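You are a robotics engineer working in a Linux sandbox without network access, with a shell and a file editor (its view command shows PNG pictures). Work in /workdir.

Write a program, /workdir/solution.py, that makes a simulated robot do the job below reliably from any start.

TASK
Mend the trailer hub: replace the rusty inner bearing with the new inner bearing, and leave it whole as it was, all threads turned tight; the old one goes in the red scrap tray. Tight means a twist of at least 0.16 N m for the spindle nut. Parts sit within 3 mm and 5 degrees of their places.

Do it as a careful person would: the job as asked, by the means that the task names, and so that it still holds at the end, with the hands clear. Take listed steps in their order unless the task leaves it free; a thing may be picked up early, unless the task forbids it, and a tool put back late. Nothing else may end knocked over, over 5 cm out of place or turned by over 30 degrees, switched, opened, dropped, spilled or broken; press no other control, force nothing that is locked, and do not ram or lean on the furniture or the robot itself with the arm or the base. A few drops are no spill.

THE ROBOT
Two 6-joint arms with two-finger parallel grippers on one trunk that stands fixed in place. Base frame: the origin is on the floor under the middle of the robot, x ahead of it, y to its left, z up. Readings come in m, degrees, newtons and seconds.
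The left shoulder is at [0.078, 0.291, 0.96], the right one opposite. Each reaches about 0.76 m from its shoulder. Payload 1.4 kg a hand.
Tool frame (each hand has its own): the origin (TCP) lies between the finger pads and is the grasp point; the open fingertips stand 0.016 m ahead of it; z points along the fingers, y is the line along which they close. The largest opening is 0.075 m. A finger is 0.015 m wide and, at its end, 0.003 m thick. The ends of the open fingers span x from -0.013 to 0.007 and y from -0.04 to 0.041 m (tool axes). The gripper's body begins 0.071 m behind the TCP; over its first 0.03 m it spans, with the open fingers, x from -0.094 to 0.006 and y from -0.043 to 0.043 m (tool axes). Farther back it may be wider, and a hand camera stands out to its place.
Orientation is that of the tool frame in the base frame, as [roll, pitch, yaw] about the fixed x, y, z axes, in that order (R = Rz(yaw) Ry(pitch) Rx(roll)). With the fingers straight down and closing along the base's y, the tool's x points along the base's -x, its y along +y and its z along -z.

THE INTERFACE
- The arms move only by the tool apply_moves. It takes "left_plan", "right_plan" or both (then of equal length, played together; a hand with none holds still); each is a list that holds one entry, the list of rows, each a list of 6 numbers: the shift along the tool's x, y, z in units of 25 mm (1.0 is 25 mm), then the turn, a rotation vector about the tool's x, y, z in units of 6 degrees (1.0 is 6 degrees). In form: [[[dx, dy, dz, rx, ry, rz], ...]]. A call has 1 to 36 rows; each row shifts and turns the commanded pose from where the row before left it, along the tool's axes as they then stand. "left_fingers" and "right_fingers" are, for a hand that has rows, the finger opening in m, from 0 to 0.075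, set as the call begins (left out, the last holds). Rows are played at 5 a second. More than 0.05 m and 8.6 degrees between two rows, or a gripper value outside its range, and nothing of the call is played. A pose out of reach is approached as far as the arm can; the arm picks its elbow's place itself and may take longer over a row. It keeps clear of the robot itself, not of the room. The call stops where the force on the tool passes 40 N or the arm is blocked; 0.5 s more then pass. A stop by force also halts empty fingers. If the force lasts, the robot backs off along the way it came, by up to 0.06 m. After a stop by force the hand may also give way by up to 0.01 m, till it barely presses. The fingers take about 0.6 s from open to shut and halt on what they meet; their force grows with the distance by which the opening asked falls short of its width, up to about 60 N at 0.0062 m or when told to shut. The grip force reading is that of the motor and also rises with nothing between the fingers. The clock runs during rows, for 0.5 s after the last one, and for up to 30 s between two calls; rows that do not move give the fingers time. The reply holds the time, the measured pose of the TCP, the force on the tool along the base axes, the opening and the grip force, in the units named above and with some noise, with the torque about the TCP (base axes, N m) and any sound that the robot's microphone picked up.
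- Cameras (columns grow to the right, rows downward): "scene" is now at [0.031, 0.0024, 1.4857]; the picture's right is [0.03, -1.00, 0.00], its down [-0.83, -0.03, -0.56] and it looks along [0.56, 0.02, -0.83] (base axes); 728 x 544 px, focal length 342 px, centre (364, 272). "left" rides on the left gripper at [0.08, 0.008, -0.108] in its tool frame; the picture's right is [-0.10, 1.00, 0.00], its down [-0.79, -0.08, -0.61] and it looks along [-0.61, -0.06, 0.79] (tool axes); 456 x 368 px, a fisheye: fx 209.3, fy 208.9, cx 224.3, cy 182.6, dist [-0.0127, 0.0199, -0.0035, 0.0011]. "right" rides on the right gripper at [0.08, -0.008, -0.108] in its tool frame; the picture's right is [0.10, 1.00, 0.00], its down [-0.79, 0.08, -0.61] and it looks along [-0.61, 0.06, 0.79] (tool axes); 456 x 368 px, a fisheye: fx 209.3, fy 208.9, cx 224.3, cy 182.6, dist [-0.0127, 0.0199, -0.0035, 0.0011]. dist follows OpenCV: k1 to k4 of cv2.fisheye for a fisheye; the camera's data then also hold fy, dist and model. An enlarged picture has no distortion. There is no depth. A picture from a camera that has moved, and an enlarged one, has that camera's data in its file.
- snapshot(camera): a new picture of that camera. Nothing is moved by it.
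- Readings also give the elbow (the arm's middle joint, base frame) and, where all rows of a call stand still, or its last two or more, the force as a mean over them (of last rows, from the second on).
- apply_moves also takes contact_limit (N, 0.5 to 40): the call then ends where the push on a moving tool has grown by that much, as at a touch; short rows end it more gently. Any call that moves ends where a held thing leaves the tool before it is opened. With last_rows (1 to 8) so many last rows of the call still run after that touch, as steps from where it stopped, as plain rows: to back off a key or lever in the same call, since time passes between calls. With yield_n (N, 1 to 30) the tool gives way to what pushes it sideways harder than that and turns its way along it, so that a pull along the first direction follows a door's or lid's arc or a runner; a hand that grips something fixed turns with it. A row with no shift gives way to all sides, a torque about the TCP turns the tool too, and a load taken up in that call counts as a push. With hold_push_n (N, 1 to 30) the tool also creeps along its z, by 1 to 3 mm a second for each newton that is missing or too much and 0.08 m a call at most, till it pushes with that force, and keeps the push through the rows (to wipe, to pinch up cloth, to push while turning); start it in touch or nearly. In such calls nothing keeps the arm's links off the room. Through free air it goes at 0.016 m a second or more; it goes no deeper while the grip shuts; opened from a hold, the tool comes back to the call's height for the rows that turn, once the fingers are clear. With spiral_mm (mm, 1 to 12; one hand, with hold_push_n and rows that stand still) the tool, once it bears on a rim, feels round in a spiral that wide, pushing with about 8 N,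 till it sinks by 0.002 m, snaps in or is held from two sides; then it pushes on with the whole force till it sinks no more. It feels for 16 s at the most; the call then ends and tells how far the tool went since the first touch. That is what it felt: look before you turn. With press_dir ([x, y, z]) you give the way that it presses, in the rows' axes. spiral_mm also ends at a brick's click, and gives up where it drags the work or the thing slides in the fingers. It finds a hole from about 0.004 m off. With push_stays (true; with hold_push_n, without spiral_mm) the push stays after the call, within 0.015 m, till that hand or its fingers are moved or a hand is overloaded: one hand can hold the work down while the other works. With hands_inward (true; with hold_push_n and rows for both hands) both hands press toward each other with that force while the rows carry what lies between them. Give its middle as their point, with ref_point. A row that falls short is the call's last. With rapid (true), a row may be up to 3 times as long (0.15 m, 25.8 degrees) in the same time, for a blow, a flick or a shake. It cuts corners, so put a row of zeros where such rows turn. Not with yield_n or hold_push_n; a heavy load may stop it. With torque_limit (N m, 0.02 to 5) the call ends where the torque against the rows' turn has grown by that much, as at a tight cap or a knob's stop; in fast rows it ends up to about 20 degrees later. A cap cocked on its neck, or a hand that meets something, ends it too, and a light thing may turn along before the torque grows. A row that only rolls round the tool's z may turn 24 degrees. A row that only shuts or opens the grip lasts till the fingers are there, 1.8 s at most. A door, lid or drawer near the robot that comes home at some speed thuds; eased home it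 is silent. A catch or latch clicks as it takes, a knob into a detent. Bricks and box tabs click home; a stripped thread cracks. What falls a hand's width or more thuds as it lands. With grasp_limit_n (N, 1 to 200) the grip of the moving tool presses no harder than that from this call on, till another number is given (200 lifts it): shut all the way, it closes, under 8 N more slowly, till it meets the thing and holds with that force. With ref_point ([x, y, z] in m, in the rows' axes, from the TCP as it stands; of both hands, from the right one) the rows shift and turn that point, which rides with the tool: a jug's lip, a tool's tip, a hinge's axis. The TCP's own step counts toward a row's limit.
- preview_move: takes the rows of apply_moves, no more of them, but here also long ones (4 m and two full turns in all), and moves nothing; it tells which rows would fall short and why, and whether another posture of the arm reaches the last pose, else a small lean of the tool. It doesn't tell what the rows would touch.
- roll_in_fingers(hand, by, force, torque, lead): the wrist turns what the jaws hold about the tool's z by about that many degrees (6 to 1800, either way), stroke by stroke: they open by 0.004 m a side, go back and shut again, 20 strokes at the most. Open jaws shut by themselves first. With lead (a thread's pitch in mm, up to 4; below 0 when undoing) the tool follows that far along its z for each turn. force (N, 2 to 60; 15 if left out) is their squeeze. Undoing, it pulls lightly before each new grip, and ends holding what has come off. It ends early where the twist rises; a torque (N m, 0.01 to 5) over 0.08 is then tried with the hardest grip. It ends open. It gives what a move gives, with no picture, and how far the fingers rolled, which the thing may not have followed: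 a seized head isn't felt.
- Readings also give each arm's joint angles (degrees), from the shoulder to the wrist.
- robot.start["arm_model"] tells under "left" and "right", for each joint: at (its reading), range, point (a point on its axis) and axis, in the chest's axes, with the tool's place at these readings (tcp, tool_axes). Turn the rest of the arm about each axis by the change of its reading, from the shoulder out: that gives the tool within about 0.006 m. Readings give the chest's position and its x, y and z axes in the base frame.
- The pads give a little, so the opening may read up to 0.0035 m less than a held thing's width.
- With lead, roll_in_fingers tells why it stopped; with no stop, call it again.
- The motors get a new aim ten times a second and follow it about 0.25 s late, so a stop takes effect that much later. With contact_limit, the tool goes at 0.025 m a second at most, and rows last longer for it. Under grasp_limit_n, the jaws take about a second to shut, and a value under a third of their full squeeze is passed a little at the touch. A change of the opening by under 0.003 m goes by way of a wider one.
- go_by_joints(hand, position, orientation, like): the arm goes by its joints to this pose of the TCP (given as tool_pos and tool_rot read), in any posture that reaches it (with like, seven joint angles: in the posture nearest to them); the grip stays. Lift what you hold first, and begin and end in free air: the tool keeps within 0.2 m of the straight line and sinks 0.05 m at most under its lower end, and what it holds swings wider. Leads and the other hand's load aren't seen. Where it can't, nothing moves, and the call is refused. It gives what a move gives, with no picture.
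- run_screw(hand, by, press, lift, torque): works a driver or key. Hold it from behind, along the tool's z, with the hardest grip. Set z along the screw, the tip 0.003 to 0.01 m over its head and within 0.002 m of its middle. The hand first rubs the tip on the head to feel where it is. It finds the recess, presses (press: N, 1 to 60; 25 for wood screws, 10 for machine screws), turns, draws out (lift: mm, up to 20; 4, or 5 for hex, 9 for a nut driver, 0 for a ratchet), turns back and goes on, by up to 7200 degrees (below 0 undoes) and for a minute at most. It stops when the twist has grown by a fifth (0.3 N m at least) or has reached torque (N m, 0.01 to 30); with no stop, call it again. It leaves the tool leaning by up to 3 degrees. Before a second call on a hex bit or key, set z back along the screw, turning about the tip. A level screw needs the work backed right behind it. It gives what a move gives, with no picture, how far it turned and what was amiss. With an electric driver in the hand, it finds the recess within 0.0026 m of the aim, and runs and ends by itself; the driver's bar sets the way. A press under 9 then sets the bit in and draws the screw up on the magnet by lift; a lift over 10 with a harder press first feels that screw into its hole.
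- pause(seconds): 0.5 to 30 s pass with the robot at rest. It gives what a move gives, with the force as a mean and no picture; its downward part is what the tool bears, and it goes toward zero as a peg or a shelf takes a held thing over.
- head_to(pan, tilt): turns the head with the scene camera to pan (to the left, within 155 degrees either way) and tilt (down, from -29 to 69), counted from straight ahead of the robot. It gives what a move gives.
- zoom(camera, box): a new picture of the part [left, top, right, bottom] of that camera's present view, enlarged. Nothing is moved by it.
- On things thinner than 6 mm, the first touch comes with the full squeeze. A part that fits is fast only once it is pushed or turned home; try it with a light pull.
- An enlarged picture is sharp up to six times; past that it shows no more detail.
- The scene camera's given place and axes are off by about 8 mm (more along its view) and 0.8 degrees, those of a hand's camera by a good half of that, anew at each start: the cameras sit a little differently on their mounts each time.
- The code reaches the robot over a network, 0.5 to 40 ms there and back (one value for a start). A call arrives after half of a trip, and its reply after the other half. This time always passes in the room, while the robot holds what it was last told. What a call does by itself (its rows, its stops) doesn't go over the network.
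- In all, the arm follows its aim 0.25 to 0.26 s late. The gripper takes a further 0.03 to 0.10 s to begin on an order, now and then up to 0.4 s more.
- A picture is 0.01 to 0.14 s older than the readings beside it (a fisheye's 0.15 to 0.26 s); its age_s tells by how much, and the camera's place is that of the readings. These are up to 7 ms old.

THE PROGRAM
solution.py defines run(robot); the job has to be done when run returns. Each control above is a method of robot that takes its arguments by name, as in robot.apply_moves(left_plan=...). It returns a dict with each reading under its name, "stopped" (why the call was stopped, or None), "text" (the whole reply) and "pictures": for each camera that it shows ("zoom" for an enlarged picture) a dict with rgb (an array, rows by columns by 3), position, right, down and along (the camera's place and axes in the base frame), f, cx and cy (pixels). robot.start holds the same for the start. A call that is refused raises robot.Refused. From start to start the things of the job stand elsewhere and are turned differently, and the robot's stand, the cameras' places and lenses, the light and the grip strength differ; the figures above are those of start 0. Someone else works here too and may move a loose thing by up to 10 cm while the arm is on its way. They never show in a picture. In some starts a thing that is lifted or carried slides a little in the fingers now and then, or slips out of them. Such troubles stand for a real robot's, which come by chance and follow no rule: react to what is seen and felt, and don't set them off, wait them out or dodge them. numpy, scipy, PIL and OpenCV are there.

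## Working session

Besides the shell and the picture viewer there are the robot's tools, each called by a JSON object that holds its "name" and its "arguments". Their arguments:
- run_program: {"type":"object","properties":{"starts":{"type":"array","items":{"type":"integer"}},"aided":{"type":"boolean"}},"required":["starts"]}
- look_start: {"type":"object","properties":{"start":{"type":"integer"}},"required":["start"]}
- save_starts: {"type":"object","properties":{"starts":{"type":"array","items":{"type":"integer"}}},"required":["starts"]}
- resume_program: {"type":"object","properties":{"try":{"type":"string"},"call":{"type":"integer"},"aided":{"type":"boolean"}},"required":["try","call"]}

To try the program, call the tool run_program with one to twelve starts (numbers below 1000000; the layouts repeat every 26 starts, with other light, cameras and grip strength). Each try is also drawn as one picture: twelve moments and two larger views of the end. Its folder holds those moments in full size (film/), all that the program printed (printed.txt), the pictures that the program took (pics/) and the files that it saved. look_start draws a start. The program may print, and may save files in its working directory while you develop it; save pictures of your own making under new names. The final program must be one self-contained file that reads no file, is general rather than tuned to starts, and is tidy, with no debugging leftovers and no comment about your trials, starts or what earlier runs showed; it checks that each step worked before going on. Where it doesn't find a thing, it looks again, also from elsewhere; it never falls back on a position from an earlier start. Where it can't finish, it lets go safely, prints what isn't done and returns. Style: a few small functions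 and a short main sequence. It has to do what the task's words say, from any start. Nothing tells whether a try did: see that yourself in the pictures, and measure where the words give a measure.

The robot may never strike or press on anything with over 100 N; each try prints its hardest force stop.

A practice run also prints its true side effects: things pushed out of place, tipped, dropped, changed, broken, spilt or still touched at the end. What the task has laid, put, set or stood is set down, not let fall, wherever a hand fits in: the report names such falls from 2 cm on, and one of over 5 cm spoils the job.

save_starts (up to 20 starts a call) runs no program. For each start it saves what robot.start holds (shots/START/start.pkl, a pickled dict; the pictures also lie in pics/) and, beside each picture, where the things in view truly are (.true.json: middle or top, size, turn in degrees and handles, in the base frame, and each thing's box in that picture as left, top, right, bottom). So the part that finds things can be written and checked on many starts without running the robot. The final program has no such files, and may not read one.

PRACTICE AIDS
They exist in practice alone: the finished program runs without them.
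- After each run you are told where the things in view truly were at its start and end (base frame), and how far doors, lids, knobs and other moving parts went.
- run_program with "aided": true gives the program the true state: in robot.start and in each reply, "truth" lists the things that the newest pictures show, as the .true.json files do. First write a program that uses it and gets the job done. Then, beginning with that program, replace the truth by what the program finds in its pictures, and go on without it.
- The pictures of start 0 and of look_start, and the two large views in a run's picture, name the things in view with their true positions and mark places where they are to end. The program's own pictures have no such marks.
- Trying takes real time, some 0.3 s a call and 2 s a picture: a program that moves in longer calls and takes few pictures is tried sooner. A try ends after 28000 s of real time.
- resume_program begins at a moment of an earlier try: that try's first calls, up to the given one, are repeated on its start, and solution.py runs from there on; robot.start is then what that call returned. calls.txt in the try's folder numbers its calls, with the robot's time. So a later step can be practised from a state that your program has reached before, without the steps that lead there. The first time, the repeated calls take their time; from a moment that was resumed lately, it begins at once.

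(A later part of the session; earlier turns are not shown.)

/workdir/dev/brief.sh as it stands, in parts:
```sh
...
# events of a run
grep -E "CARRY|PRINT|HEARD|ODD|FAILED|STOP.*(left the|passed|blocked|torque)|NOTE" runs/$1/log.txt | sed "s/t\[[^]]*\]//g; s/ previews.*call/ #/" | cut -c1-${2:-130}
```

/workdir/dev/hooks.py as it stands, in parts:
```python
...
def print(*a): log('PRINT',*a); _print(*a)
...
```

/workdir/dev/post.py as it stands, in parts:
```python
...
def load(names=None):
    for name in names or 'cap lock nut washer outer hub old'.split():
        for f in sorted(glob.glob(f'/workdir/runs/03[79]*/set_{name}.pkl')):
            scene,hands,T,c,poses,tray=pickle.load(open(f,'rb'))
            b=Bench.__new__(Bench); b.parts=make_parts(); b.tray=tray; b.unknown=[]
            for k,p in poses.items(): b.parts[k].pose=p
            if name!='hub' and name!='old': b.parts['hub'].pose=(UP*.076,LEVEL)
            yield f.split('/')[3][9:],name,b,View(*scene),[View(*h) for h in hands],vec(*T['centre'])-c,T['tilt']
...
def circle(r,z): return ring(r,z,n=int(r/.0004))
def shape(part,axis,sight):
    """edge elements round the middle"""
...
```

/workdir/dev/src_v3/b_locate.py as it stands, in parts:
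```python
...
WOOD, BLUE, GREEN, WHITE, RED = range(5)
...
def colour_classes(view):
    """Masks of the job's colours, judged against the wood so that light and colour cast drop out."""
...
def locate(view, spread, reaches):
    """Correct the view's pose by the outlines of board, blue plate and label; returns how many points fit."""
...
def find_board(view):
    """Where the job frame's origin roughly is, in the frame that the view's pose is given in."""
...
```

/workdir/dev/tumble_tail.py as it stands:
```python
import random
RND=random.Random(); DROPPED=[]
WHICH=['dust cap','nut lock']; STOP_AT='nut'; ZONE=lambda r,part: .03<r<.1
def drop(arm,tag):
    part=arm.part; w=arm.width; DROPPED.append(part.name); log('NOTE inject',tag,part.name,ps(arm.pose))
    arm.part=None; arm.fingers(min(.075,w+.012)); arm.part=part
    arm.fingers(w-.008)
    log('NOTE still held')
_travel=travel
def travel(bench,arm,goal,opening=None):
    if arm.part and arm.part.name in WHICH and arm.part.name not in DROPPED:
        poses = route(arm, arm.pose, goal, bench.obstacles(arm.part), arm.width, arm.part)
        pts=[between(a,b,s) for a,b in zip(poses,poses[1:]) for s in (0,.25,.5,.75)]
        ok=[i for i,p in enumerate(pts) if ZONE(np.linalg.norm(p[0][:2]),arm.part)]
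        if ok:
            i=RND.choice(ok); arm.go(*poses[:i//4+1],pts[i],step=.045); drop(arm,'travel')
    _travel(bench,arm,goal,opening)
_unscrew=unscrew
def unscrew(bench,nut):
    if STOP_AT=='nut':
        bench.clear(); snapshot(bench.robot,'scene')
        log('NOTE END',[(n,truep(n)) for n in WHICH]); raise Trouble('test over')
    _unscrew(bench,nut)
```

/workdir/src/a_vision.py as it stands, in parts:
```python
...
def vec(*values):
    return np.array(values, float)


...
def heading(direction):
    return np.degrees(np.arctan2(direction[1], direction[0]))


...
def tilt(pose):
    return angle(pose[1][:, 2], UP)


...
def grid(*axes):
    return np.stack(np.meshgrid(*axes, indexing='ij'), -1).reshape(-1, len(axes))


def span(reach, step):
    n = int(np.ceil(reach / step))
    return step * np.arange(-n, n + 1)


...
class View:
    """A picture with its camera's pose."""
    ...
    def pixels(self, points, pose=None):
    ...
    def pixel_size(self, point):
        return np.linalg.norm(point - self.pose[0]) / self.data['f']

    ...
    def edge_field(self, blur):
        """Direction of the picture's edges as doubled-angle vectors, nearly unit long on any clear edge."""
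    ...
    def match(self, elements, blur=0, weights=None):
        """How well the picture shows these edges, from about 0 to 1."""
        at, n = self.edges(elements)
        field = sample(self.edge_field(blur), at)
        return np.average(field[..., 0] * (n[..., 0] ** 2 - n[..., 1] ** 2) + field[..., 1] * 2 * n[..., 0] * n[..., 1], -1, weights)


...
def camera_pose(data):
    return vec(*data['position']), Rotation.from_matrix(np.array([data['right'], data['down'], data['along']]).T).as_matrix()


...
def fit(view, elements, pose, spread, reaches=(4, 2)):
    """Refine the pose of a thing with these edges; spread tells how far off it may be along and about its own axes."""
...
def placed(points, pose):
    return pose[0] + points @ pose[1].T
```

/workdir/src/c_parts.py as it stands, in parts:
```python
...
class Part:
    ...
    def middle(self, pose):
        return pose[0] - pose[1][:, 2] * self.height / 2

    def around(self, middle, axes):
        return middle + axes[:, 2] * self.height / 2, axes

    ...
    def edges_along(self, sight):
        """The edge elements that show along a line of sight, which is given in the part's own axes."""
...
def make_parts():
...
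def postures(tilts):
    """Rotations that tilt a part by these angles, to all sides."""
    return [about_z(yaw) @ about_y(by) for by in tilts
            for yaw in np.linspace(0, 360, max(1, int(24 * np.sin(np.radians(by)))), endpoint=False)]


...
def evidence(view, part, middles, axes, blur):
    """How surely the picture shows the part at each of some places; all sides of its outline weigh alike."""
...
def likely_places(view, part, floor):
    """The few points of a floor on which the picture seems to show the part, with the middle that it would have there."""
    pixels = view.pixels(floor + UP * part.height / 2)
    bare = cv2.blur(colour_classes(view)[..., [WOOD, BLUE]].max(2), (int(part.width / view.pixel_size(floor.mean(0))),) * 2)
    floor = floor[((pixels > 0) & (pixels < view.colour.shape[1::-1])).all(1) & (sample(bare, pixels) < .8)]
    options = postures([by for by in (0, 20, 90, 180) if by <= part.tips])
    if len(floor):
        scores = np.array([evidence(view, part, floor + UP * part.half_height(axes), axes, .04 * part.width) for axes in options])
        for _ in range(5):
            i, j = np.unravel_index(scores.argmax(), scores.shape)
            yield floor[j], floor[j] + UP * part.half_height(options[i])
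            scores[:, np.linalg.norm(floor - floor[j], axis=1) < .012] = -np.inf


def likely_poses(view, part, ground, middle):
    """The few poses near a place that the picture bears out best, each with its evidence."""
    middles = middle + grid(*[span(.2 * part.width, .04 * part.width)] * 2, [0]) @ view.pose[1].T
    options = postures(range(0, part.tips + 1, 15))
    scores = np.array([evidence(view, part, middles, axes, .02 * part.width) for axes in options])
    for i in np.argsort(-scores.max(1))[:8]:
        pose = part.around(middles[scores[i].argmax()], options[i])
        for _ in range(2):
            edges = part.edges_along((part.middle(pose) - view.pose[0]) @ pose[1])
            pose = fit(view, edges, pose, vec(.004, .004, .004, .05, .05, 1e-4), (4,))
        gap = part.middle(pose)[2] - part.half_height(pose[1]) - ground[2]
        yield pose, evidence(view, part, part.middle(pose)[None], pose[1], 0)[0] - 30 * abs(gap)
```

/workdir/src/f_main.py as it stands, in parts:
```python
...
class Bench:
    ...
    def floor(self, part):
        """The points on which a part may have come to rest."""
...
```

```bash
cd /workdir; for s in 102 103 104 105; do echo "-- $s"; grep -E "TURN|CARRY|PRINT|HEARD|ODD|FAILED|STOP|NOTE" runs/041_start$s/log.txt | sed 's/array//g; s/ previews.*call/ #/' | cut -c1-200; done
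```

```text
-- 102
   6.3 NOTE find new bearing [-52.4 -161. 18.3] y0 t[0. 0.] true (([-50., -161., 18.]), -109.0, 0)
  34.9 === CARRY dust cap [0. 0. 120.] y-15 t[0. 0.] -> [-35. 275. 53.] y19 t[0. 0.] lean 20 # 36
  46.5  HEARD pop
  48.5 NOTE inject travel dust cap [-11.4 82.7 152.7] y-5 t[0.2 -0.2]
  50.3 PRINT the dust cap slipped from the fingers
 126.0 NOTE find dust cap [-56.6 -250.6 19.8] y180 t[57.3 -0.3] true (([-39., 252., 54.]), 9.0, 90)
 126.0 === TURN left dust cap [-56.6 -250.6 19.8] y180 t[57.3 -0.3] tilt 91 pick [-56.6 -250.6 19.8] y180 t[57.3 -0.3] yY 90 -> ('[-137.1 176.3 27.5] y-96 t[6.2 56.9]', 'tilt 91', 'yY 174') # 149
 165.6 PRINT the dust cap is not where it should be
 685.3 NOTE find dust cap [-56.6 -250.6 19.8] y180 t[57.3 -0.3] true (([-39., 252., 54.]), 9.0, 90)
 685.3 PRINT Not finished: the dust cap is not to be found
-- 103
   6.0 NOTE find new bearing [-15. -232.2 18.5] y0 t[0. 0.] true None
  35.4 === CARRY dust cap [0. 0. 120.] y-16 t[0. 0.] -> [-35. 275. 53.] y18 t[0. 0.] lean 23 # 37
  45.3  HEARD pop
  48.4 NOTE inject travel dust cap [-8.2 69.8 168.1] y-7 t[-0.3 -0. ]
  50.8 PRINT the dust cap slipped from the fingers
  57.0 NOTE find dust cap [-15. 150.5 -1.7] y180 t[1.1 0.1] true (([-16., 149., 53.]), 97.0, 180)
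  57.0 === TURN left dust cap [-15. 150.5 -1.7] y180 t[1.1 0.1] tilt 179 pick [-15.5 150.4 -1.7] y180 t[-0. 0.] yY 90 -> ('[-142.4 123.9 27.2] y-95 t[-5.1 -56.5]', 'tilt 98', 'yY 175') # 85
  92.7 NOTE feel True dust cap [-3.7 0. 4.6] [-0.2 -2.2 0.1] w 0.054
  97.1 NOTE feel True dust cap [-2.9 0.4 2.2] [-0. 0. 0.] w 0.054
 110.3 NOTE find dust cap [-137.8 121.9 21. ] y-85 t[-4.1 -57.2] true (([-136., 145., 53.]), 176.0, 90)
 110.3 === TURN left dust cap [-137.8 121.9 21. ] y-85 t[-4.1 -57.2] tilt 90 pick [-137.8 121.9 21. ] y86 t[-4.1 -57.2] yY 176 -> ('[-140.5 146.4 56.3] y83 t[-1. -7.8]', 'tilt 8', 'yY 173') # 150
 161.3 NOTE find dust cap [-141.2 152.6 47.4] y-0 t[0. 0.] true (([-140., 151., 53.]), 153.0, 0)
 161.3 === CARRY dust cap [-141.2 152.6 47.4] y4 t[0. 0.] -> [-35. 275. 53.] y18 t[0. 0.] lean 17 # 206
 201.8 === CARRY nut lock [0. 0. 116.] y-16 t[0. 0.] -> [-130. 255. 12.] y20 t[0. 0.] lean 20 # 237
 213.4  HEARD pop
 215.9 NOTE inject travel nut lock [-24.7 43.1 135.8] y-10 t[-0.4 0.3]
 218.0 PRINT the nut lock slipped from the fingers
 224.4 NOTE find nut lock [-16.6 50.6 56.9] y180 t[0.7 0.5] true (([-15., 50., 70.]), -30.0, 180)
 224.4 === TURN left nut lock [-16.6 50.6 56.9] y180 t[0.7 0.5] tilt 179 pick [-16.7 50.6 56.9] y90 t[-0. 0.] yY 0 -> ('[-141.4 155.4 12.5] y105 t[-13.4 51.5]', 'tilt 112', 'yY 15') # 291
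 248.4 NOTE feel True nut lock [-4.1 -0.3 2.2] [0.6 -1.6 -0.3] w 0.0258
 256.2  ODD apply_moves {'the left forearm leant on something, up to 13 N': ''}
 257.6  ODD apply_moves {'the left forearm leant on something, up to 13 N': ''}
 264.0 NOTE find nut lock [-150.7 158.2 -5.3] y180 t[1.2 0.4] true (([-151., 156., 12.]), -12.0, 180)
 264.0 === TURN left nut lock [-150.7 158.2 -5.3] y180 t[1.2 0.4] tilt 179 pick [-150.9 158.2 -5.3] y180 t[-0. 0.] yY 90 -> ('[-143.3 274.9 13.4] y124 t[-31.8 47. ]', 'tilt 98', 'yY 34') # 360
 279.1  look FAILED [0. 0. 0.] [0. 0. 0.]
 279.1  see nut l 0.53 [-155. 148.3 -23. ] y-180 t[0.2 -1.6] | err [-4. -7.7 -35. ] y-12 t180 | look FAILED [0. 0. 0.] [0. 0. 0.]
 280.5  look FAILED [0. 0. 0.] [0. 0. 0.]
 280.5  see nut l 0.74 [-152.7 148.7 -25.1] y180 t[-0.5 -3.2] | err [-1.7 -7.3 -37.1] y-12 t180 | look FAILED [0. 0. 0.] [0. 0. 0.]
 282.1  look FAILED [0. 0. 0.] [0. 0. 0.]
 282.1  see nut l 0.71 [-153. 150.8 -25.3] y180 t[-0.6 -3.2] | err [-2. -5.2 -37.3] y-12 t180 | look FAILED [0. 0. 0.] [0. 0. 0.]
 283.0  look FAILED [0. 0. 0.] [0. 0. 0.]
 283.0  see nut l 0.71 [-150.9 151. -25.5] y180 t[-0.6 -3.2] | err [0.1 -5. -37.5] y-12 t180 | look FAILED [0. 0. 0.] [0. 0. 0.]
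 283.8  look FAILED [0. 0. 0.] [0. 0. 0.]
 283.8  see nut l 0.73 [-153.8 151.7 -25.1] y180 t[-0.8 -3.2] | err [-2.8 -4.3 -37.1] y-12 t180 | look FAILED [0. 0. 0.] [0. 0. 0.]
 284.7  look FAILED [0. 0. 0.] [0. 0. 0.]
 284.7  see nut l 0.70 [-151.1 150.9 -25.3] y180 t[-0.6 -3.3] | err [-0.1 -5.1 -37.3] y-12 t180 | look FAILED [0. 0. 0.] [0. 0. 0.]
 288.5  look FAILED [0. 0. 0.] [0. 0. 0.]
 288.5  see nut l 0.68 [-157.6 151. -18.4] y180 t[-1.9 -3. ] | err [0.4 -5. -36.4] y-12 t178 | look FAILED [0. 0. 0.] [0. 0. 0.]
 345.0 NOTE find nut lock [-69. 29.3 27.2] y-0 t[-57.3 0.1] true (([-139., 270., 20.]), -144.0, 90)
 345.0 === TURN left nut lock [-69. 29.3 27.2] y-0 t[-57.3 0.1] tilt 92 pick [-69. 29.3 27.2] y180 t[-57.3 0.1] yY 90 -> ('[-140.5 270.8 14.1] y-57 t[-5.2 7.9]', 'tilt 10', 'yY 33') # 490
 364.8 PRINT the nut lock is not where it should be
 500.5 NOTE find nut lock [-143. 287.1 8.5] y-47 t[-36.9 43.8] true (([-139., 270., 20.]), -144.0, 90)
 525.5 === TURN left nut lock [-143. 287.1 8.5] y-47 t[-36.9 43.8] tilt 91 pick [-143. 287.1 8.5] y130 t[-36.9 43.8] yY 40 -> ('[-139.7 -49.2 13.9] y-109 t[2.8 8.1]', 'tilt 9', 'yY -19') # 690
 543.5 NOTE feel False nut lock [-0.9 -0.1 0.8] [-0. -0.2 -0. ] w 0.0256
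 544.4 NOTE feel False nut lock [-0.4 0. 0.5] [0. 0. 0.] w 0.0256
 547.4 NOTE feel False nut lock [0. 0. -0.1] [0. 0. 0.] w 0.0256
 557.9 NOTE find nut lock [-144.6 -74.1 8.2] y-0 t[0. 0.] true (([-143., -74., 12.]), 82.0, 0)
 557.9 === CARRY nut lock [-144.6 -74.1 8.2] y-73 t[0. 0.] -> [-130. 255. 12.] y20 t[0. 0.] lean 17 # 752
 581.9  look FAILED [0. 0. 0.] [0. 0. 0.]
 581.9  see nut l 0.66 [-129.4 254.5 33.5] y20 t[0.4 -0.2] | err [4.6 -16.5 -4.5] y175 t4 | look FAILED [0. 0. 0.] [0. 0. 0.]
 585.7  look FAILED [0. 0. 0.] [0. 0. 0.]
 585.7  see nut l 0.67 [-129.4 254. 9.5] y20 t[0.5 -0.1] | err [4.6 -17. -4.5] y175 t4 | look FAILED [0. 0. 0.] [0. 0. 0.]
 587.8  look FAILED [0. 0. 0.] [0. 0. 0.]
 587.8  see nut l 0.46 [-127.8 253.2 7. ] y20 t[-0.9 1.6] | err [6.2 -17.8 -5. ] y175 t0 | look FAILED [0. 0. 0.] [0. 0. 0.]
 592.1 NOTE END [('dust cap', (([-0. , 0.3, 0.1]), 167.0, 0)), ('nut lock', (([-0.1, 0.3, 0. ]), 175.0, 0))]
 592.1 PRINT Not finished: test over
-- 104
   6.0 NOTE find new bearing [-51.4 -167.1 20.1] y-0 t[0. 0.] true (([-48., -167., 18.]), 95.0, 0)
  34.4 === CARRY dust cap [0. 0. 120.] y-21 t[0. 0.] -> [-35. 275. 53.] y13 t[0. 0.] lean 20 # 36
  44.1  HEARD pop
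  47.4 NOTE inject travel dust cap [-12.1 83.4 151.5] y-11 t[0.2 0.1]
  49.2 PRINT the dust cap slipped from the fingers
 401.3 NOTE find dust cap [-52.9 -253.4 21.7] y179 t[57.3 -0.8] true (([-40., 248., 54.]), -171.0, 90)
 401.3 === TURN left dust cap [-52.9 -253.4 21.7] y179 t[57.3 -0.8] tilt 90 pick [-52.9 -253.4 21.7] y179 t[57.3 -0.8] yY 89 -> ('[-133.2 175.6 27.5] y-105 t[14.7 55.4]', 'tilt 90', 'yY 165') # 328
 444.1 PRINT the dust cap is not where it should be
 984.5 NOTE find dust cap [-52.9 -253.4 21.7] y179 t[57.3 -0.8] true (([-40., 248., 54.]), -171.0, 90)
 984.5 PRINT Not finished: the dust cap is not to be found
-- 105
   7.1 NOTE find new bearing [65.4 -199.1 20.7] y-0 t[0. 0.] true (([68., -199., 18.]), 45.0, 0)
  36.3 === CARRY dust cap [0. 0. 120.] y-23 t[0. 0.] -> [-35. 275. 53.] y14 t[0. 0.] lean 17 # 34
  46.3  HEARD pop
  49.4 NOTE inject travel dust cap [-11.9 74.9 173.5] y-13 t[0.7 -0. ]
  51.3 PRINT the dust cap slipped from the fingers
 573.7 NOTE find dust cap [0. 0. 120.] y0 t[0. 0.] true (([-10., 105., 54.]), 6.0, 90)
 573.7 PRINT Not finished: the dust cap is not to be found
```

```bash
cd /workdir; ls runs/041_start102/pics | wc -l; ls runs/041_start102/pics | sed -n '30,75p' | tr '\n' ' '; grep -n "head_to\|snapshot\|zoom" runs/041_start102/calls.txt | sed -n '22,50p' | cut -c1-150; cat dev/mont.py; sed -n 1,60p dev/post.py
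```

```text
850
019_zoom.png 020_zoom.json 020_zoom.png 021_zoom.json 021_zoom.png 023_zoom.json 023_zoom.png 024_zoom.json 024_zoom.png 025_zoom.json 025_zoom.png 026_zoom.json 026_zoom.png 027_zoom.json 027_zoom.png 028_zoom.json 028_zoom.png 032_left.json 032_left.png 034_left.json 034_left.png 035_zoom.json 035_zoom.png 036_zoom.json 036_zoom.png 037_left.json 037_left.png 044_left.json 044_left.png 045_zoom.json 045_zoom.png 048_left.json 048_left.png 049_zoom.json 049_zoom.png 052_left.json 052_left.png 053_zoom.json 053_zoom.png 055_left.json 055_left.png 056_zoom.json 056_zoom.png 061_left.json 061_left.png 062_zoom.json 24:24 31.0 s zoom
27:27 33.6 s snapshot
29:29 34.9 s snapshot
30:30 34.9 s zoom
31:31 34.9 s zoom
32:32 35.0 s snapshot
39:39 38.5 s snapshot
40:40 38.6 s zoom
42:42 39.6 s snapshot
43:43 39.7 s zoom
46:46 41.2 s snapshot
47:47 41.4 s zoom
49:49 42.1 s snapshot
50:50 42.2 s zoom
54:54 46.5 s snapshot
55:55 46.6 s zoom
62:62 56.8 s head_to
63:63 56.8 s snapshot
64:64 57.0 s zoom
65:65 62.3 s zoom
66:66 66.9 s zoom
67:67 71.1 s zoom
68:68 71.6 s zoom
69:69 72.1 s zoom
70:70 72.5 s zoom
71:71 73.0 s zoom
72:72 73.5 s zoom
73:73 74.1 s zoom
74:74 74.5 s zoom
import sys
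from PIL import Image, ImageDraw
def mont(files,out='/tmp/m.png',cols=3,scale=1.0):
    ims=[Image.open(f).convert('RGB') for f in files]
    ims=[i.resize((int(i.width*scale),int(i.height*scale)),Image.LANCZOS) if scale!=1 else i for i in ims]
    w=max(i.width for i in ims);h=max(i.height for i in ims); cols=min(cols,len(ims))
    W=Image.new('RGB',(w*cols,h*((len(ims)+cols-1)//cols)))
    for k,(i,f) in enumerate(zip(ims,files)):
        ImageDraw.Draw(i).text((2,2),f.split('/')[-1],fill=(255,255,0))
        W.paste(i,(w*(k%cols),h*(k//cols)))
    W.save(out)
if __name__=='__main__':
    mont(sys.argv[3:],cols=int(sys.argv[1]),scale=float(sys.argv[2]))
import sys,pickle,glob,time
exec(''.join(open(f).read() for f in sorted(glob.glob('/workdir/src/*.py'))))
np.set_printoptions(precision=1,suppress=True,linewidth=200)
ENDS=dict(cap=((.02585,),(.0275,.0255)),lock=((.0131,),(.0135,.0105)),nut=((.01525,.0099),(.01525,.0099)),washer=((.0191,.01015),(.0191,.01015)),
  outer=((.0208,.0121),(.0165,.0121)),old=((.0195,.0145),(.0222,.0145)),hub=((.0215,),(.03,)))
def load(names=None):
    for name in names or 'cap lock nut washer outer hub old'.split():
        for f in sorted(glob.glob(f'/workdir/runs/03[79]*/set_{name}.pkl')):
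            scene,hands,T,c,poses,tray=pickle.load(open(f,'rb'))
            b=Bench.__new__(Bench); b.parts=make_parts(); b.tray=tray; b.unknown=[]
            for k,p in poses.items(): b.parts[k].pose=p
            if name!='hub' and name!='old': b.parts['hub'].pose=(UP*.076,LEVEL)
            yield f.split('/')[3][9:],name,b,View(*scene),[View(*h) for h in hands],vec(*T['centre'])-c,T['tilt']
def draw(view,sets,text,box=None,size=240):
    im=np.ascontiguousarray(view.data['rgb'][...,::-1]); k=1
    if box is not None:
        at=view.pixels(box[0]); h=box[1]/view.pixel_size(box[0])
    else: at=vec(*im.shape[1::-1])/2; h=at.max()
    k=size/2/h; im=cv2.warpAffine(im,np.array([[k,0,size/2-k*(at[0]-.5)],[0,k,size/2-k*(at[1]-.5)]]),(size,size),flags=cv2.INTER_AREA)
    for e,col in sets:
        for p in (view.pixels(e[:,0])-at)*k+size/2: cv2.circle(im,tuple(int(v) for v in p),0,col,-1)
    if box is None: im=np.ascontiguousarray(im[::-1,::-1])
    cv2.putText(im,text,(0,12),0,.42,(0,255,255),1); return im
def sheet(ims,n):
    while len(ims)%n: ims.append(np.zeros_like(ims[0]))
    cv2.imwrite('/tmp/m.png',np.vstack([np.hstack(ims[i:i+n]) for i in range(0,len(ims),n)]))


PROFILE=dict(cap=([(.02585,0),(.0277,-.003),(.0277,-.053)],(.0257,-.002)),lock=([(.0131,0),(.0135,-.012)],(.0105,-.003)),
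 nut=([(.01525,0),(.0158,-.012)],(.0099,0)),washer=([(.0191,-.0006),(.0191,-.0036)],(.01015,0)),
 outer=([(.0208,0),(.0208,-.01),(.0176,-.019)],(.0121,0)),old=([(.0195,0),(.0225,-.0125),(.0225,-.018)],(.0145,0)))
PROFILE['new']=PROFILE['old']
MOST=dict(nut=90,washer=30,hub=30)
_mp=make_parts
def make_parts():
    P=_mp()
    for k,p in P.items():
        p.most=MOST.get(k,180)
        if k in PROFILE: p.profile,p.bores=PROFILE[k]
    return P
def circle(r,z): return ring(r,z,n=int(r/.0004))
def shape(part,axis,sight):
    """edge elements round the middle"""
    side=np.cross(axis,sight); side/=np.linalg.norm(side)
    if part.name=='hub': edges=[part.rings]
    else:
        way=1 if axis@sight<0 else -1
        rims=part.profile[::way]; bore,lid=part.bores
        edges=[circle(*rims[0])]
        if way<0 or not lid:
            z=lid or rims[-1][1]; far=circle(bore,z); shift=abs((z-rims[0][1])*np.tan(np.radians(angle(axis,sight))))
            edges+=[circle(bore,rims[0][1]),far[far[:,0,0]>shift/2+.002]]
        for a,b in zip(rims,rims[1:]):
            far=circle(*b); length=abs(a[1]-b[1])*np.sin(np.radians(angle(axis,sight)))
            if length>.003: edges+=[far[far[:,0,0]<-.3*b[0]]]+[line(vec(0,s*a[0],a[1]),vec(0,s*b[0],b[1]),int(length/.0025)) for s in (-1,1)]
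    return (np.vstack(edges)+UP*part.height/2)@np.array([np.cross(side,axis),side,axis])
def extent(part,axis): return part.height/2*abs(axis[2])+part.width/2*np.hypot(*axis[:2])
def directions(step,most=180):
    return [about_z(h)@rot(vec(0,np.radians(t),0))@UP for t in np.arange(0,most+1,step) for h in np.linspace(0,360,max(1,int(360/step*np.sin(np.radians(t)))),endpoint=False)]
BASE=.35
```

```bash
cd /workdir; for s in 102 104 105; do ls runs/041_start$s/pics | grep -m3 -n scene.png | tr '\n' ' '; echo; done; P=runs/041_start102/pics; python3 dev/mont.py 5 0.4 $(ls $P/*.png | awk -F/ '{n=substr($NF,1,3)+0; if(n>=68&&n<=90) print}' | head -20); python3 -c "
from PIL import Image; print(Image.open('/tmp/m.png').size)"
```

```text
6:000_scene.png 8:005_scene.png 10:007_scene.png 
6:000_scene.png 8:004_scene.png 10:006_scene.png 
6:000_scene.png 8:005_scene.png 10:007_scene.png 
(1455, 868)
```

View /tmp/m.png

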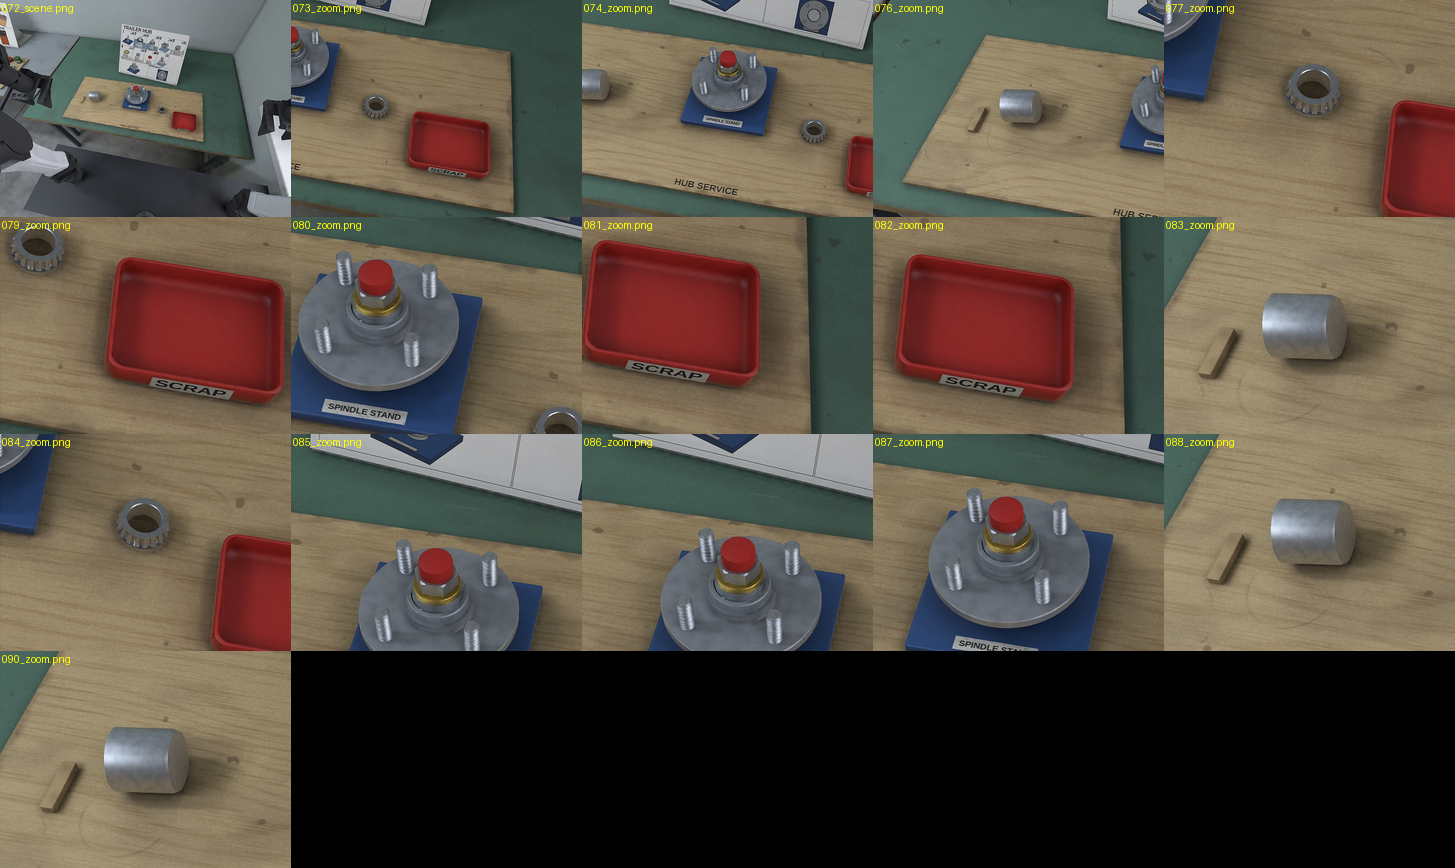

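```bash
cd /workdir; cat > dev/offl.py <<'E'
import sys,pickle,glob,time,json
from PIL import Image
exec(''.join(open(f).read() for f in sorted(glob.glob('/workdir/src/*.py'))))
np.set_printoptions(precision=1,suppress=True,linewidth=200)
def pic(f):
    d=json.load(open(f[:-4]+'.json')); d['rgb']=np.array(Image.open(f).convert('RGB')); return d
def scenes(run):
    """each scene picture, located, with the zooms that follow it"""
    out=[]; cur=None
    for f in sorted(glob.glob(f'/workdir/runs/{run}/pics/*.png'),key=lambda f:int(f.split('/')[-1].split('_')[0])):
        k=f.split('_')[-1][:-4]
        if k=='scene': cur=[f,[]]; out.append(cur)
        elif k=='zoom' and cur: cur[1].append(f)
        else: cur=None
    return [o for o in out if len(o[1])>3]
def located(f):
    d=pic(f); view=View(d,camera_pose(d)); view.pose=view.pose[0]-find_board(view),view.pose[1]
    locate(view,np.repeat([.015,.02],3),(8,4,2)); return view
def draw(view,sets,text,box=None,size=240):
    im=np.ascontiguousarray(view.data['rgb'][...,::-1]); k=1
    if box is not None:
        at=view.pixels(box[0]); h=box[1]/view.pixel_size(box[0])
    else: at=vec(*im.shape[1::-1])/2; h=at.max()
    k=size/2/h; im=cv2.warpAffine(im,np.array([[k,0,size/2-k*(at[0]-.5)],[0,k,size/2-k*(at[1]-.5)]]),(size,size),flags=cv2.INTER_AREA)
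    for e,col in sets:
        for p in (view.pixels(e[:,0])-at)*k+size/2: cv2.circle(im,tuple(int(v) for v in p),0,col,-1)
    cv2.putText(im,text,(0,12),0,.42,(0,255,255),1); return im
def sheet(ims,n):
    while len(ims)%n: ims.append(np.zeros_like(ims[0]))
    cv2.imwrite('/tmp/m.png',np.vstack([np.hstack(ims[i:i+n]) for i in range(0,len(ims),n)]))
def nearest(sc,zs,p):
    vs=[View(pic(z),sc.pose) for z in zs[3:]]
    return min(vs,key=lambda v:np.linalg.norm(v.pixels(p)-vec(*v.colour.shape[1::-1])/2))
def outline_of(view,part,pose): return placed(part.edges_along((part.middle(pose)-view.pose[0])@pose[1]),pose)
E
cat > /tmp/u1.py <<'E'
exec(open('/workdir/dev/offl.py').read())
P=make_parts(); ims=[]
for run,name,mid,k in (('041_start102','cap',vec(-.039,.252,.0277),1),('041_start104','cap',vec(-.04,.248,.0277),1),('041_start105','cap',vec(-.01,.105,.0277),1),('041_start103','lock',vec(-.139,.27,.0135),6)):
    S=scenes(run); f,zs=S[k]; sc=located(f); part=P[name]; v=nearest(sc,zs,mid)
    out=sorted(likely_poses(v,part,mid*[1,1,0],mid),key=lambda p:-p[1])
    print(run,len(S),v.colour.shape,v.pixel_size(mid)*1000,[round(s,2) for p,s in out])
    for pose,s in out[:2]:
        e=outline_of(v,part,pose)
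        ims.append(draw(v,[(e,(0,255,0))],f'{s:.2f} m{v.match(e):.2f} t{tilt(pose):.0f} {(part.middle(pose)-mid)*1000}',(mid,1.8*part.radius),330))
    fld=np.linalg.norm(v.edge_field(0),axis=2); v2=View(dict(v.data,rgb=np.dstack([np.clip(fld*255,0,255).astype(np.uint8)]*3)),v.pose)
    ims.append(draw(v2,[],'',(mid,1.8*part.radius),330))
sheet(ims,3)
E
python3 /tmp/u1.py
```

```text
041_start102 10 (544, 728, 3) 0.36136693558521804 [np.float64(-0.34), np.float64(-0.54), np.float64(-0.99), np.float64(-1.11), np.float64(-1.38), np.float64(-1.48), np.float64(-1.91), np.float64(-2.41)]
041_start104 13 (544, 728, 3) 0.4171418750895909 [np.float64(-0.43), np.float64(-0.48), np.float64(-0.79), np.float64(-0.85), np.float64(-0.93), np.float64(-0.98), np.float64(-1.47), np.float64(-2.11)]
041_start105 7 (544, 728, 3) 0.4129056034035002 [np.float64(-1.04), np.float64(-1.09), np.float64(-1.42), np.float64(-1.45), np.float64(-1.58), np.float64(-1.73), np.float64(-1.77), np.float64(-1.95)]
041_start103 13 (544, 728, 3) 0.3892696712091472 [np.float64(1.37), np.float64(0.97), np.float64(0.75), np.float64(0.27), np.float64(-0.53), np.float64(-0.59), np.float64(-1.24), np.float64(-1.37)]
```

View /tmp/m.png

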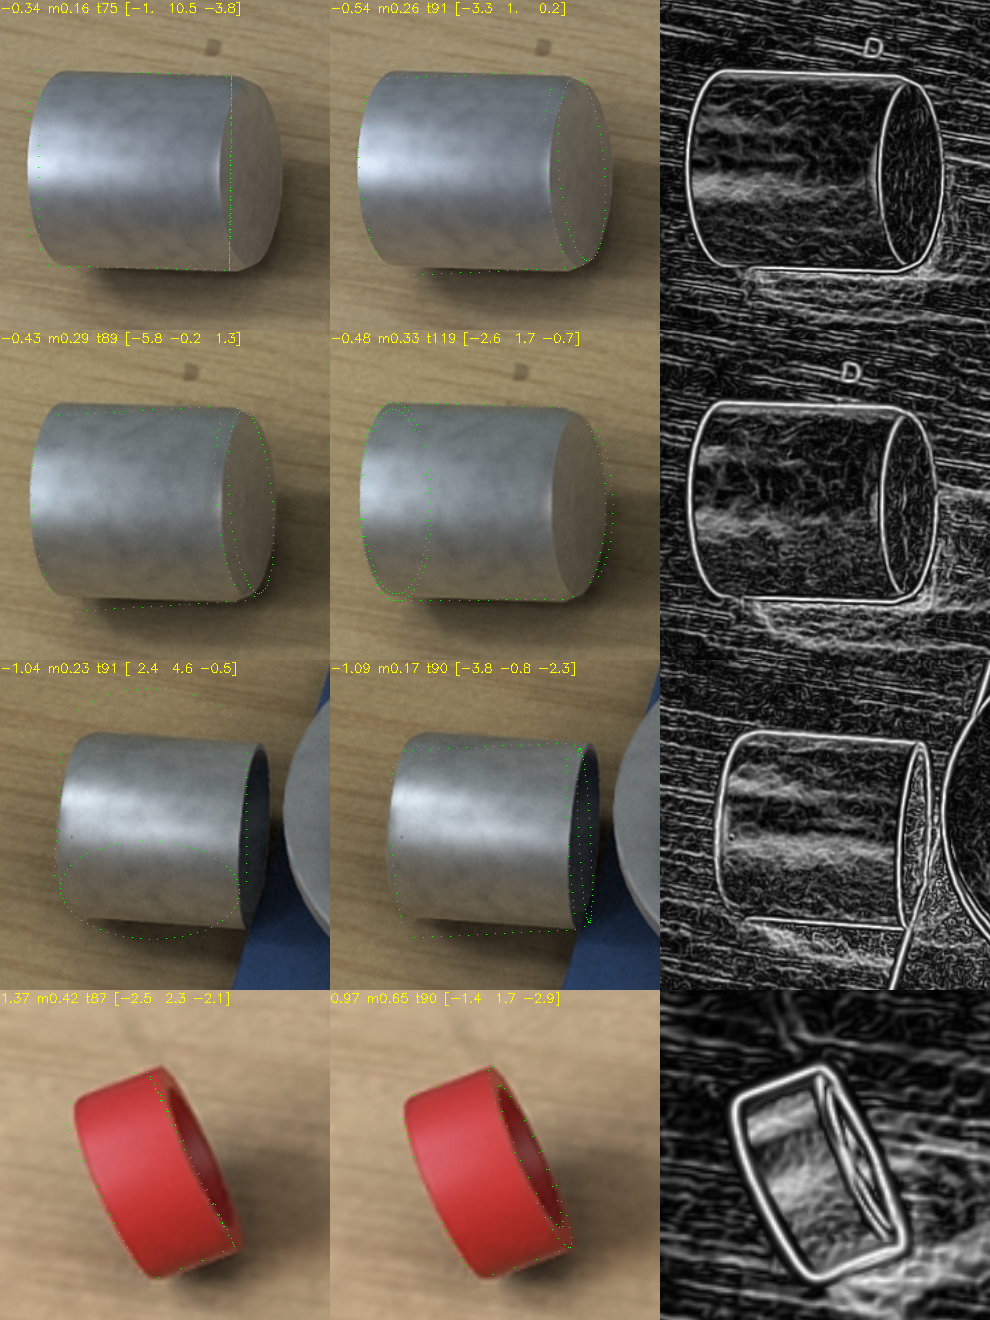

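```bash
cd /workdir; cp -r src dev/src_v4; python3 - <<'E'
s=open('src/c_parts.py').read()
s=s.replace("""        for _ in range(2):
            edges = part.edges_along((part.middle(pose) - view.pose[0]) @ pose[1])
            pose = fit(view, edges, pose, vec(.004, .004, .004, .05, .05, 1e-4), (4,))
""","""        for reach in np.array([.07, .04, .02]) * part.width / view.pixel_size(middle):
            edges = part.edges_along((part.middle(pose) - view.pose[0]) @ pose[1])
            pose = fit(view, edges, pose, vec(.004, .004, .004, .08, .08, 1e-4), (max(2, reach),))
""")
s=s.replace("""    bare = cv2.blur(colour_classes(view)[..., [WOOD, BLUE]].max(2), (int(part.width / view.pixel_size(floor.mean(0))),) * 2)
""","""    classes = colour_classes(view)
    bare = 1 - classes[..., RED] if part.name == 'nut lock' else classes[..., [WOOD, BLUE, RED]].max(2)
    bare = cv2.blur(bare, (int(part.width / view.pixel_size(floor.mean(0))),) * 2)
""")
open('src/c_parts.py','w').write(s)
E
python3 /tmp/u1.py; cat /tmp/t9.py
```

```text
041_start102 10 (544, 728, 3) 0.36136693558521804 [np.float64(3.36), np.float64(3.36), np.float64(1.07), np.float64(-0.4), np.float64(-0.59), np.float64(-1.78), np.float64(-2.1), np.float64(-2.13)]
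041_start104 13 (544, 728, 3) 0.4171418750895909 [np.float64(2.93), np.float64(2.92), np.float64(0.99), np.float64(-0.19), np.float64(-0.31), np.float64(-0.47), np.float64(-1.42), np.float64(-1.79)]
041_start105 7 (544, 728, 3) 0.4129056034035002 [np.float64(-0.51), np.float64(-0.89), np.float64(-1.26), np.float64(-1.35), np.float64(-1.63), np.float64(-1.72), np.float64(-1.8), np.float64(-1.9)]
041_start103 13 (544, 728, 3) 0.3892696712091472 [np.float64(1.27), np.float64(1.21), np.float64(0.96), np.float64(0.91), np.float64(-0.55), np.float64(-0.55), np.float64(-1.27), np.float64(-1.37)]
# find() offline on the fallen set
exec(open('/workdir/dev/post.py').read().split('PROFILE=')[0])
from multiprocessing import Pool
cv2.setNumThreads(1)
def one(x):
    s,name,b,scene,hands,c,tl=x
    if name not in('hub','old'): b.parts['hub'].pose=(UP*.076,LEVEL)
    part=b.parts[name]; t=time.time()
    found=[p for g,m in likely_places(scene,part,b.floor(part)) for p in likely_poses(scene,part,g,m)]
    pose,sc=max(found,key=lambda p:p[1]); m=part.middle(pose)
    right=max([p[1] for p in found if np.linalg.norm(part.middle(p[0])-c)<.02 and abs(tilt(p[0])-min(tl,180 if part.tips==180 else 180-tl))<12]+[-9])
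    wrong=max([p[1] for p in found if np.linalg.norm(part.middle(p[0])-c)>.02]+[-9])
    out=f'{name} {s} {tl}>{tilt(pose):.0f} {(m-c)*1000} ev {sc:.1f} right {right:.1f} wrong {wrong:.1f} {time.time()-t:.0f}s'
    if hands and right==sc:
        pose=steadied(pose)
        if tilt(pose)<FALLEN: pose=facing(part,pose,heading(c-hands[0].pose[0]))
        p2,s2=seek(hands[0],part,pose,vec(.015,.015,.015),spin=name=='nut'); out+=f' | hand {s2:.2f} t{tilt(p2):.0f} {(part.middle(p2)-c)*1000}'
    return out
with Pool(2) as p: print('\n'.join(p.map(one,list(load(sys.argv[1:])))))
```

View /tmp/m.png

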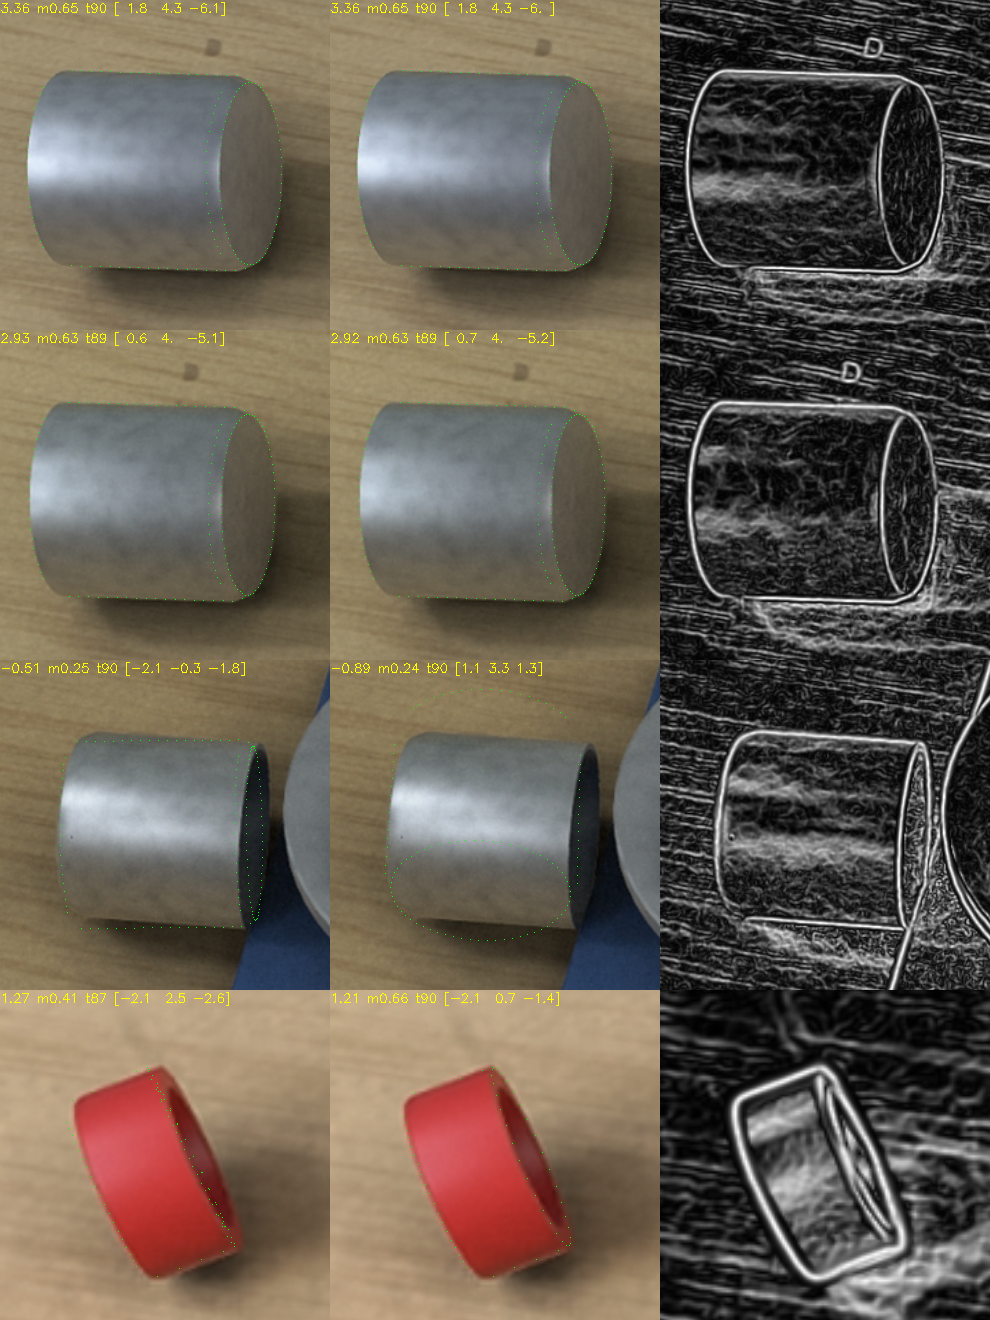

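```bash
cd /workdir; cat > /tmp/u2.py <<'E'
exec(open('/workdir/dev/offl.py').read())
P=make_parts(); ims=[]
run,name,mid,k='041_start105','cap',vec(-.01,.105,.0277),1
S=scenes(run); f,zs=S[k]; sc=located(f); part=P[name]; view=v=nearest(sc,zs,mid); middle=mid
middles = middle + grid(*[span(.2 * part.width, .04 * part.width)] * 2, [0]) @ view.pose[1].T
options = postures(range(0, part.tips + 1, 15))
scores = np.array([evidence(view, part, middles, axes, .02 * part.width) for axes in options])
for r,i in enumerate(np.argsort(-scores.max(1))[:40]):
    pose = part.around(middles[scores[i].argmax()], options[i]); p0=pose
    for reach in np.array([.07, .04, .02]) * part.width / view.pixel_size(middle):
        edges = part.edges_along((part.middle(pose) - view.pose[0]) @ pose[1])
        pose = fit(view, edges, pose, vec(.004, .004, .004, .08, .08, 1e-4), (max(2, reach),))
    e=evidence(view, part, part.middle(pose)[None], pose[1], 0)[0]
    if r<8 or e>-.6:
        print(r,'%.2f'%scores[i].max(),'t%.0f h%.0f'%(tilt(p0),heading(p0[1][:,2])),'-> t%.0f h%.0f'%(tilt(pose),heading(pose[1][:,2])),'%.2f'%e,(part.middle(pose)-mid)*1000)
        if abs(heading(pose[1][:,2])-96)<20 and abs(tilt(pose)-90)<20: ims.append(draw(v,[(outline_of(v,part,p0),(255,0,0)),(outline_of(v,part,pose),(0,255,0))],f'{r} {e:.2f}',(mid,1.5*part.radius),400))
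sheet(ims[:3],3)
E
python3 /tmp/u2.py
```

```text
0 0.79 t90 h-75 -> t90 h-78 -0.46 [-2.1 -0.3 -1.8]
1 0.76 t165 h180 -> t166 h178 -1.46 [-12.3  -1.2  -0.9]
2 0.72 t90 h105 -> t92 h104 -1.70 [ 1.2  2.8 -5.9]
3 0.67 t90 h15 -> t90 h13 -1.24 [ 2.7  4.1 -0.5]
4 0.66 t180 h0 -> t178 h-50 -1.71 [-4.4 -1.5 -0.1]
5 0.61 t0 h0 -> t2 h-88 -1.19 [-7.   0.9 -5.6]
6 0.55 t90 h-165 -> t90 h-167 -0.85 [1.1 3.3 1.3]
7 0.50 t90 h0 -> t90 h0 -1.60 [-6.  -6.8  6.4]
9 0.45 t90 h-90 -> t90 h-84 1.39 [ 1.7  0.6 -4.8]
12 0.38 t90 h90 -> t92 h91 -0.45 [ 1.6  2.1 -5.6]
```

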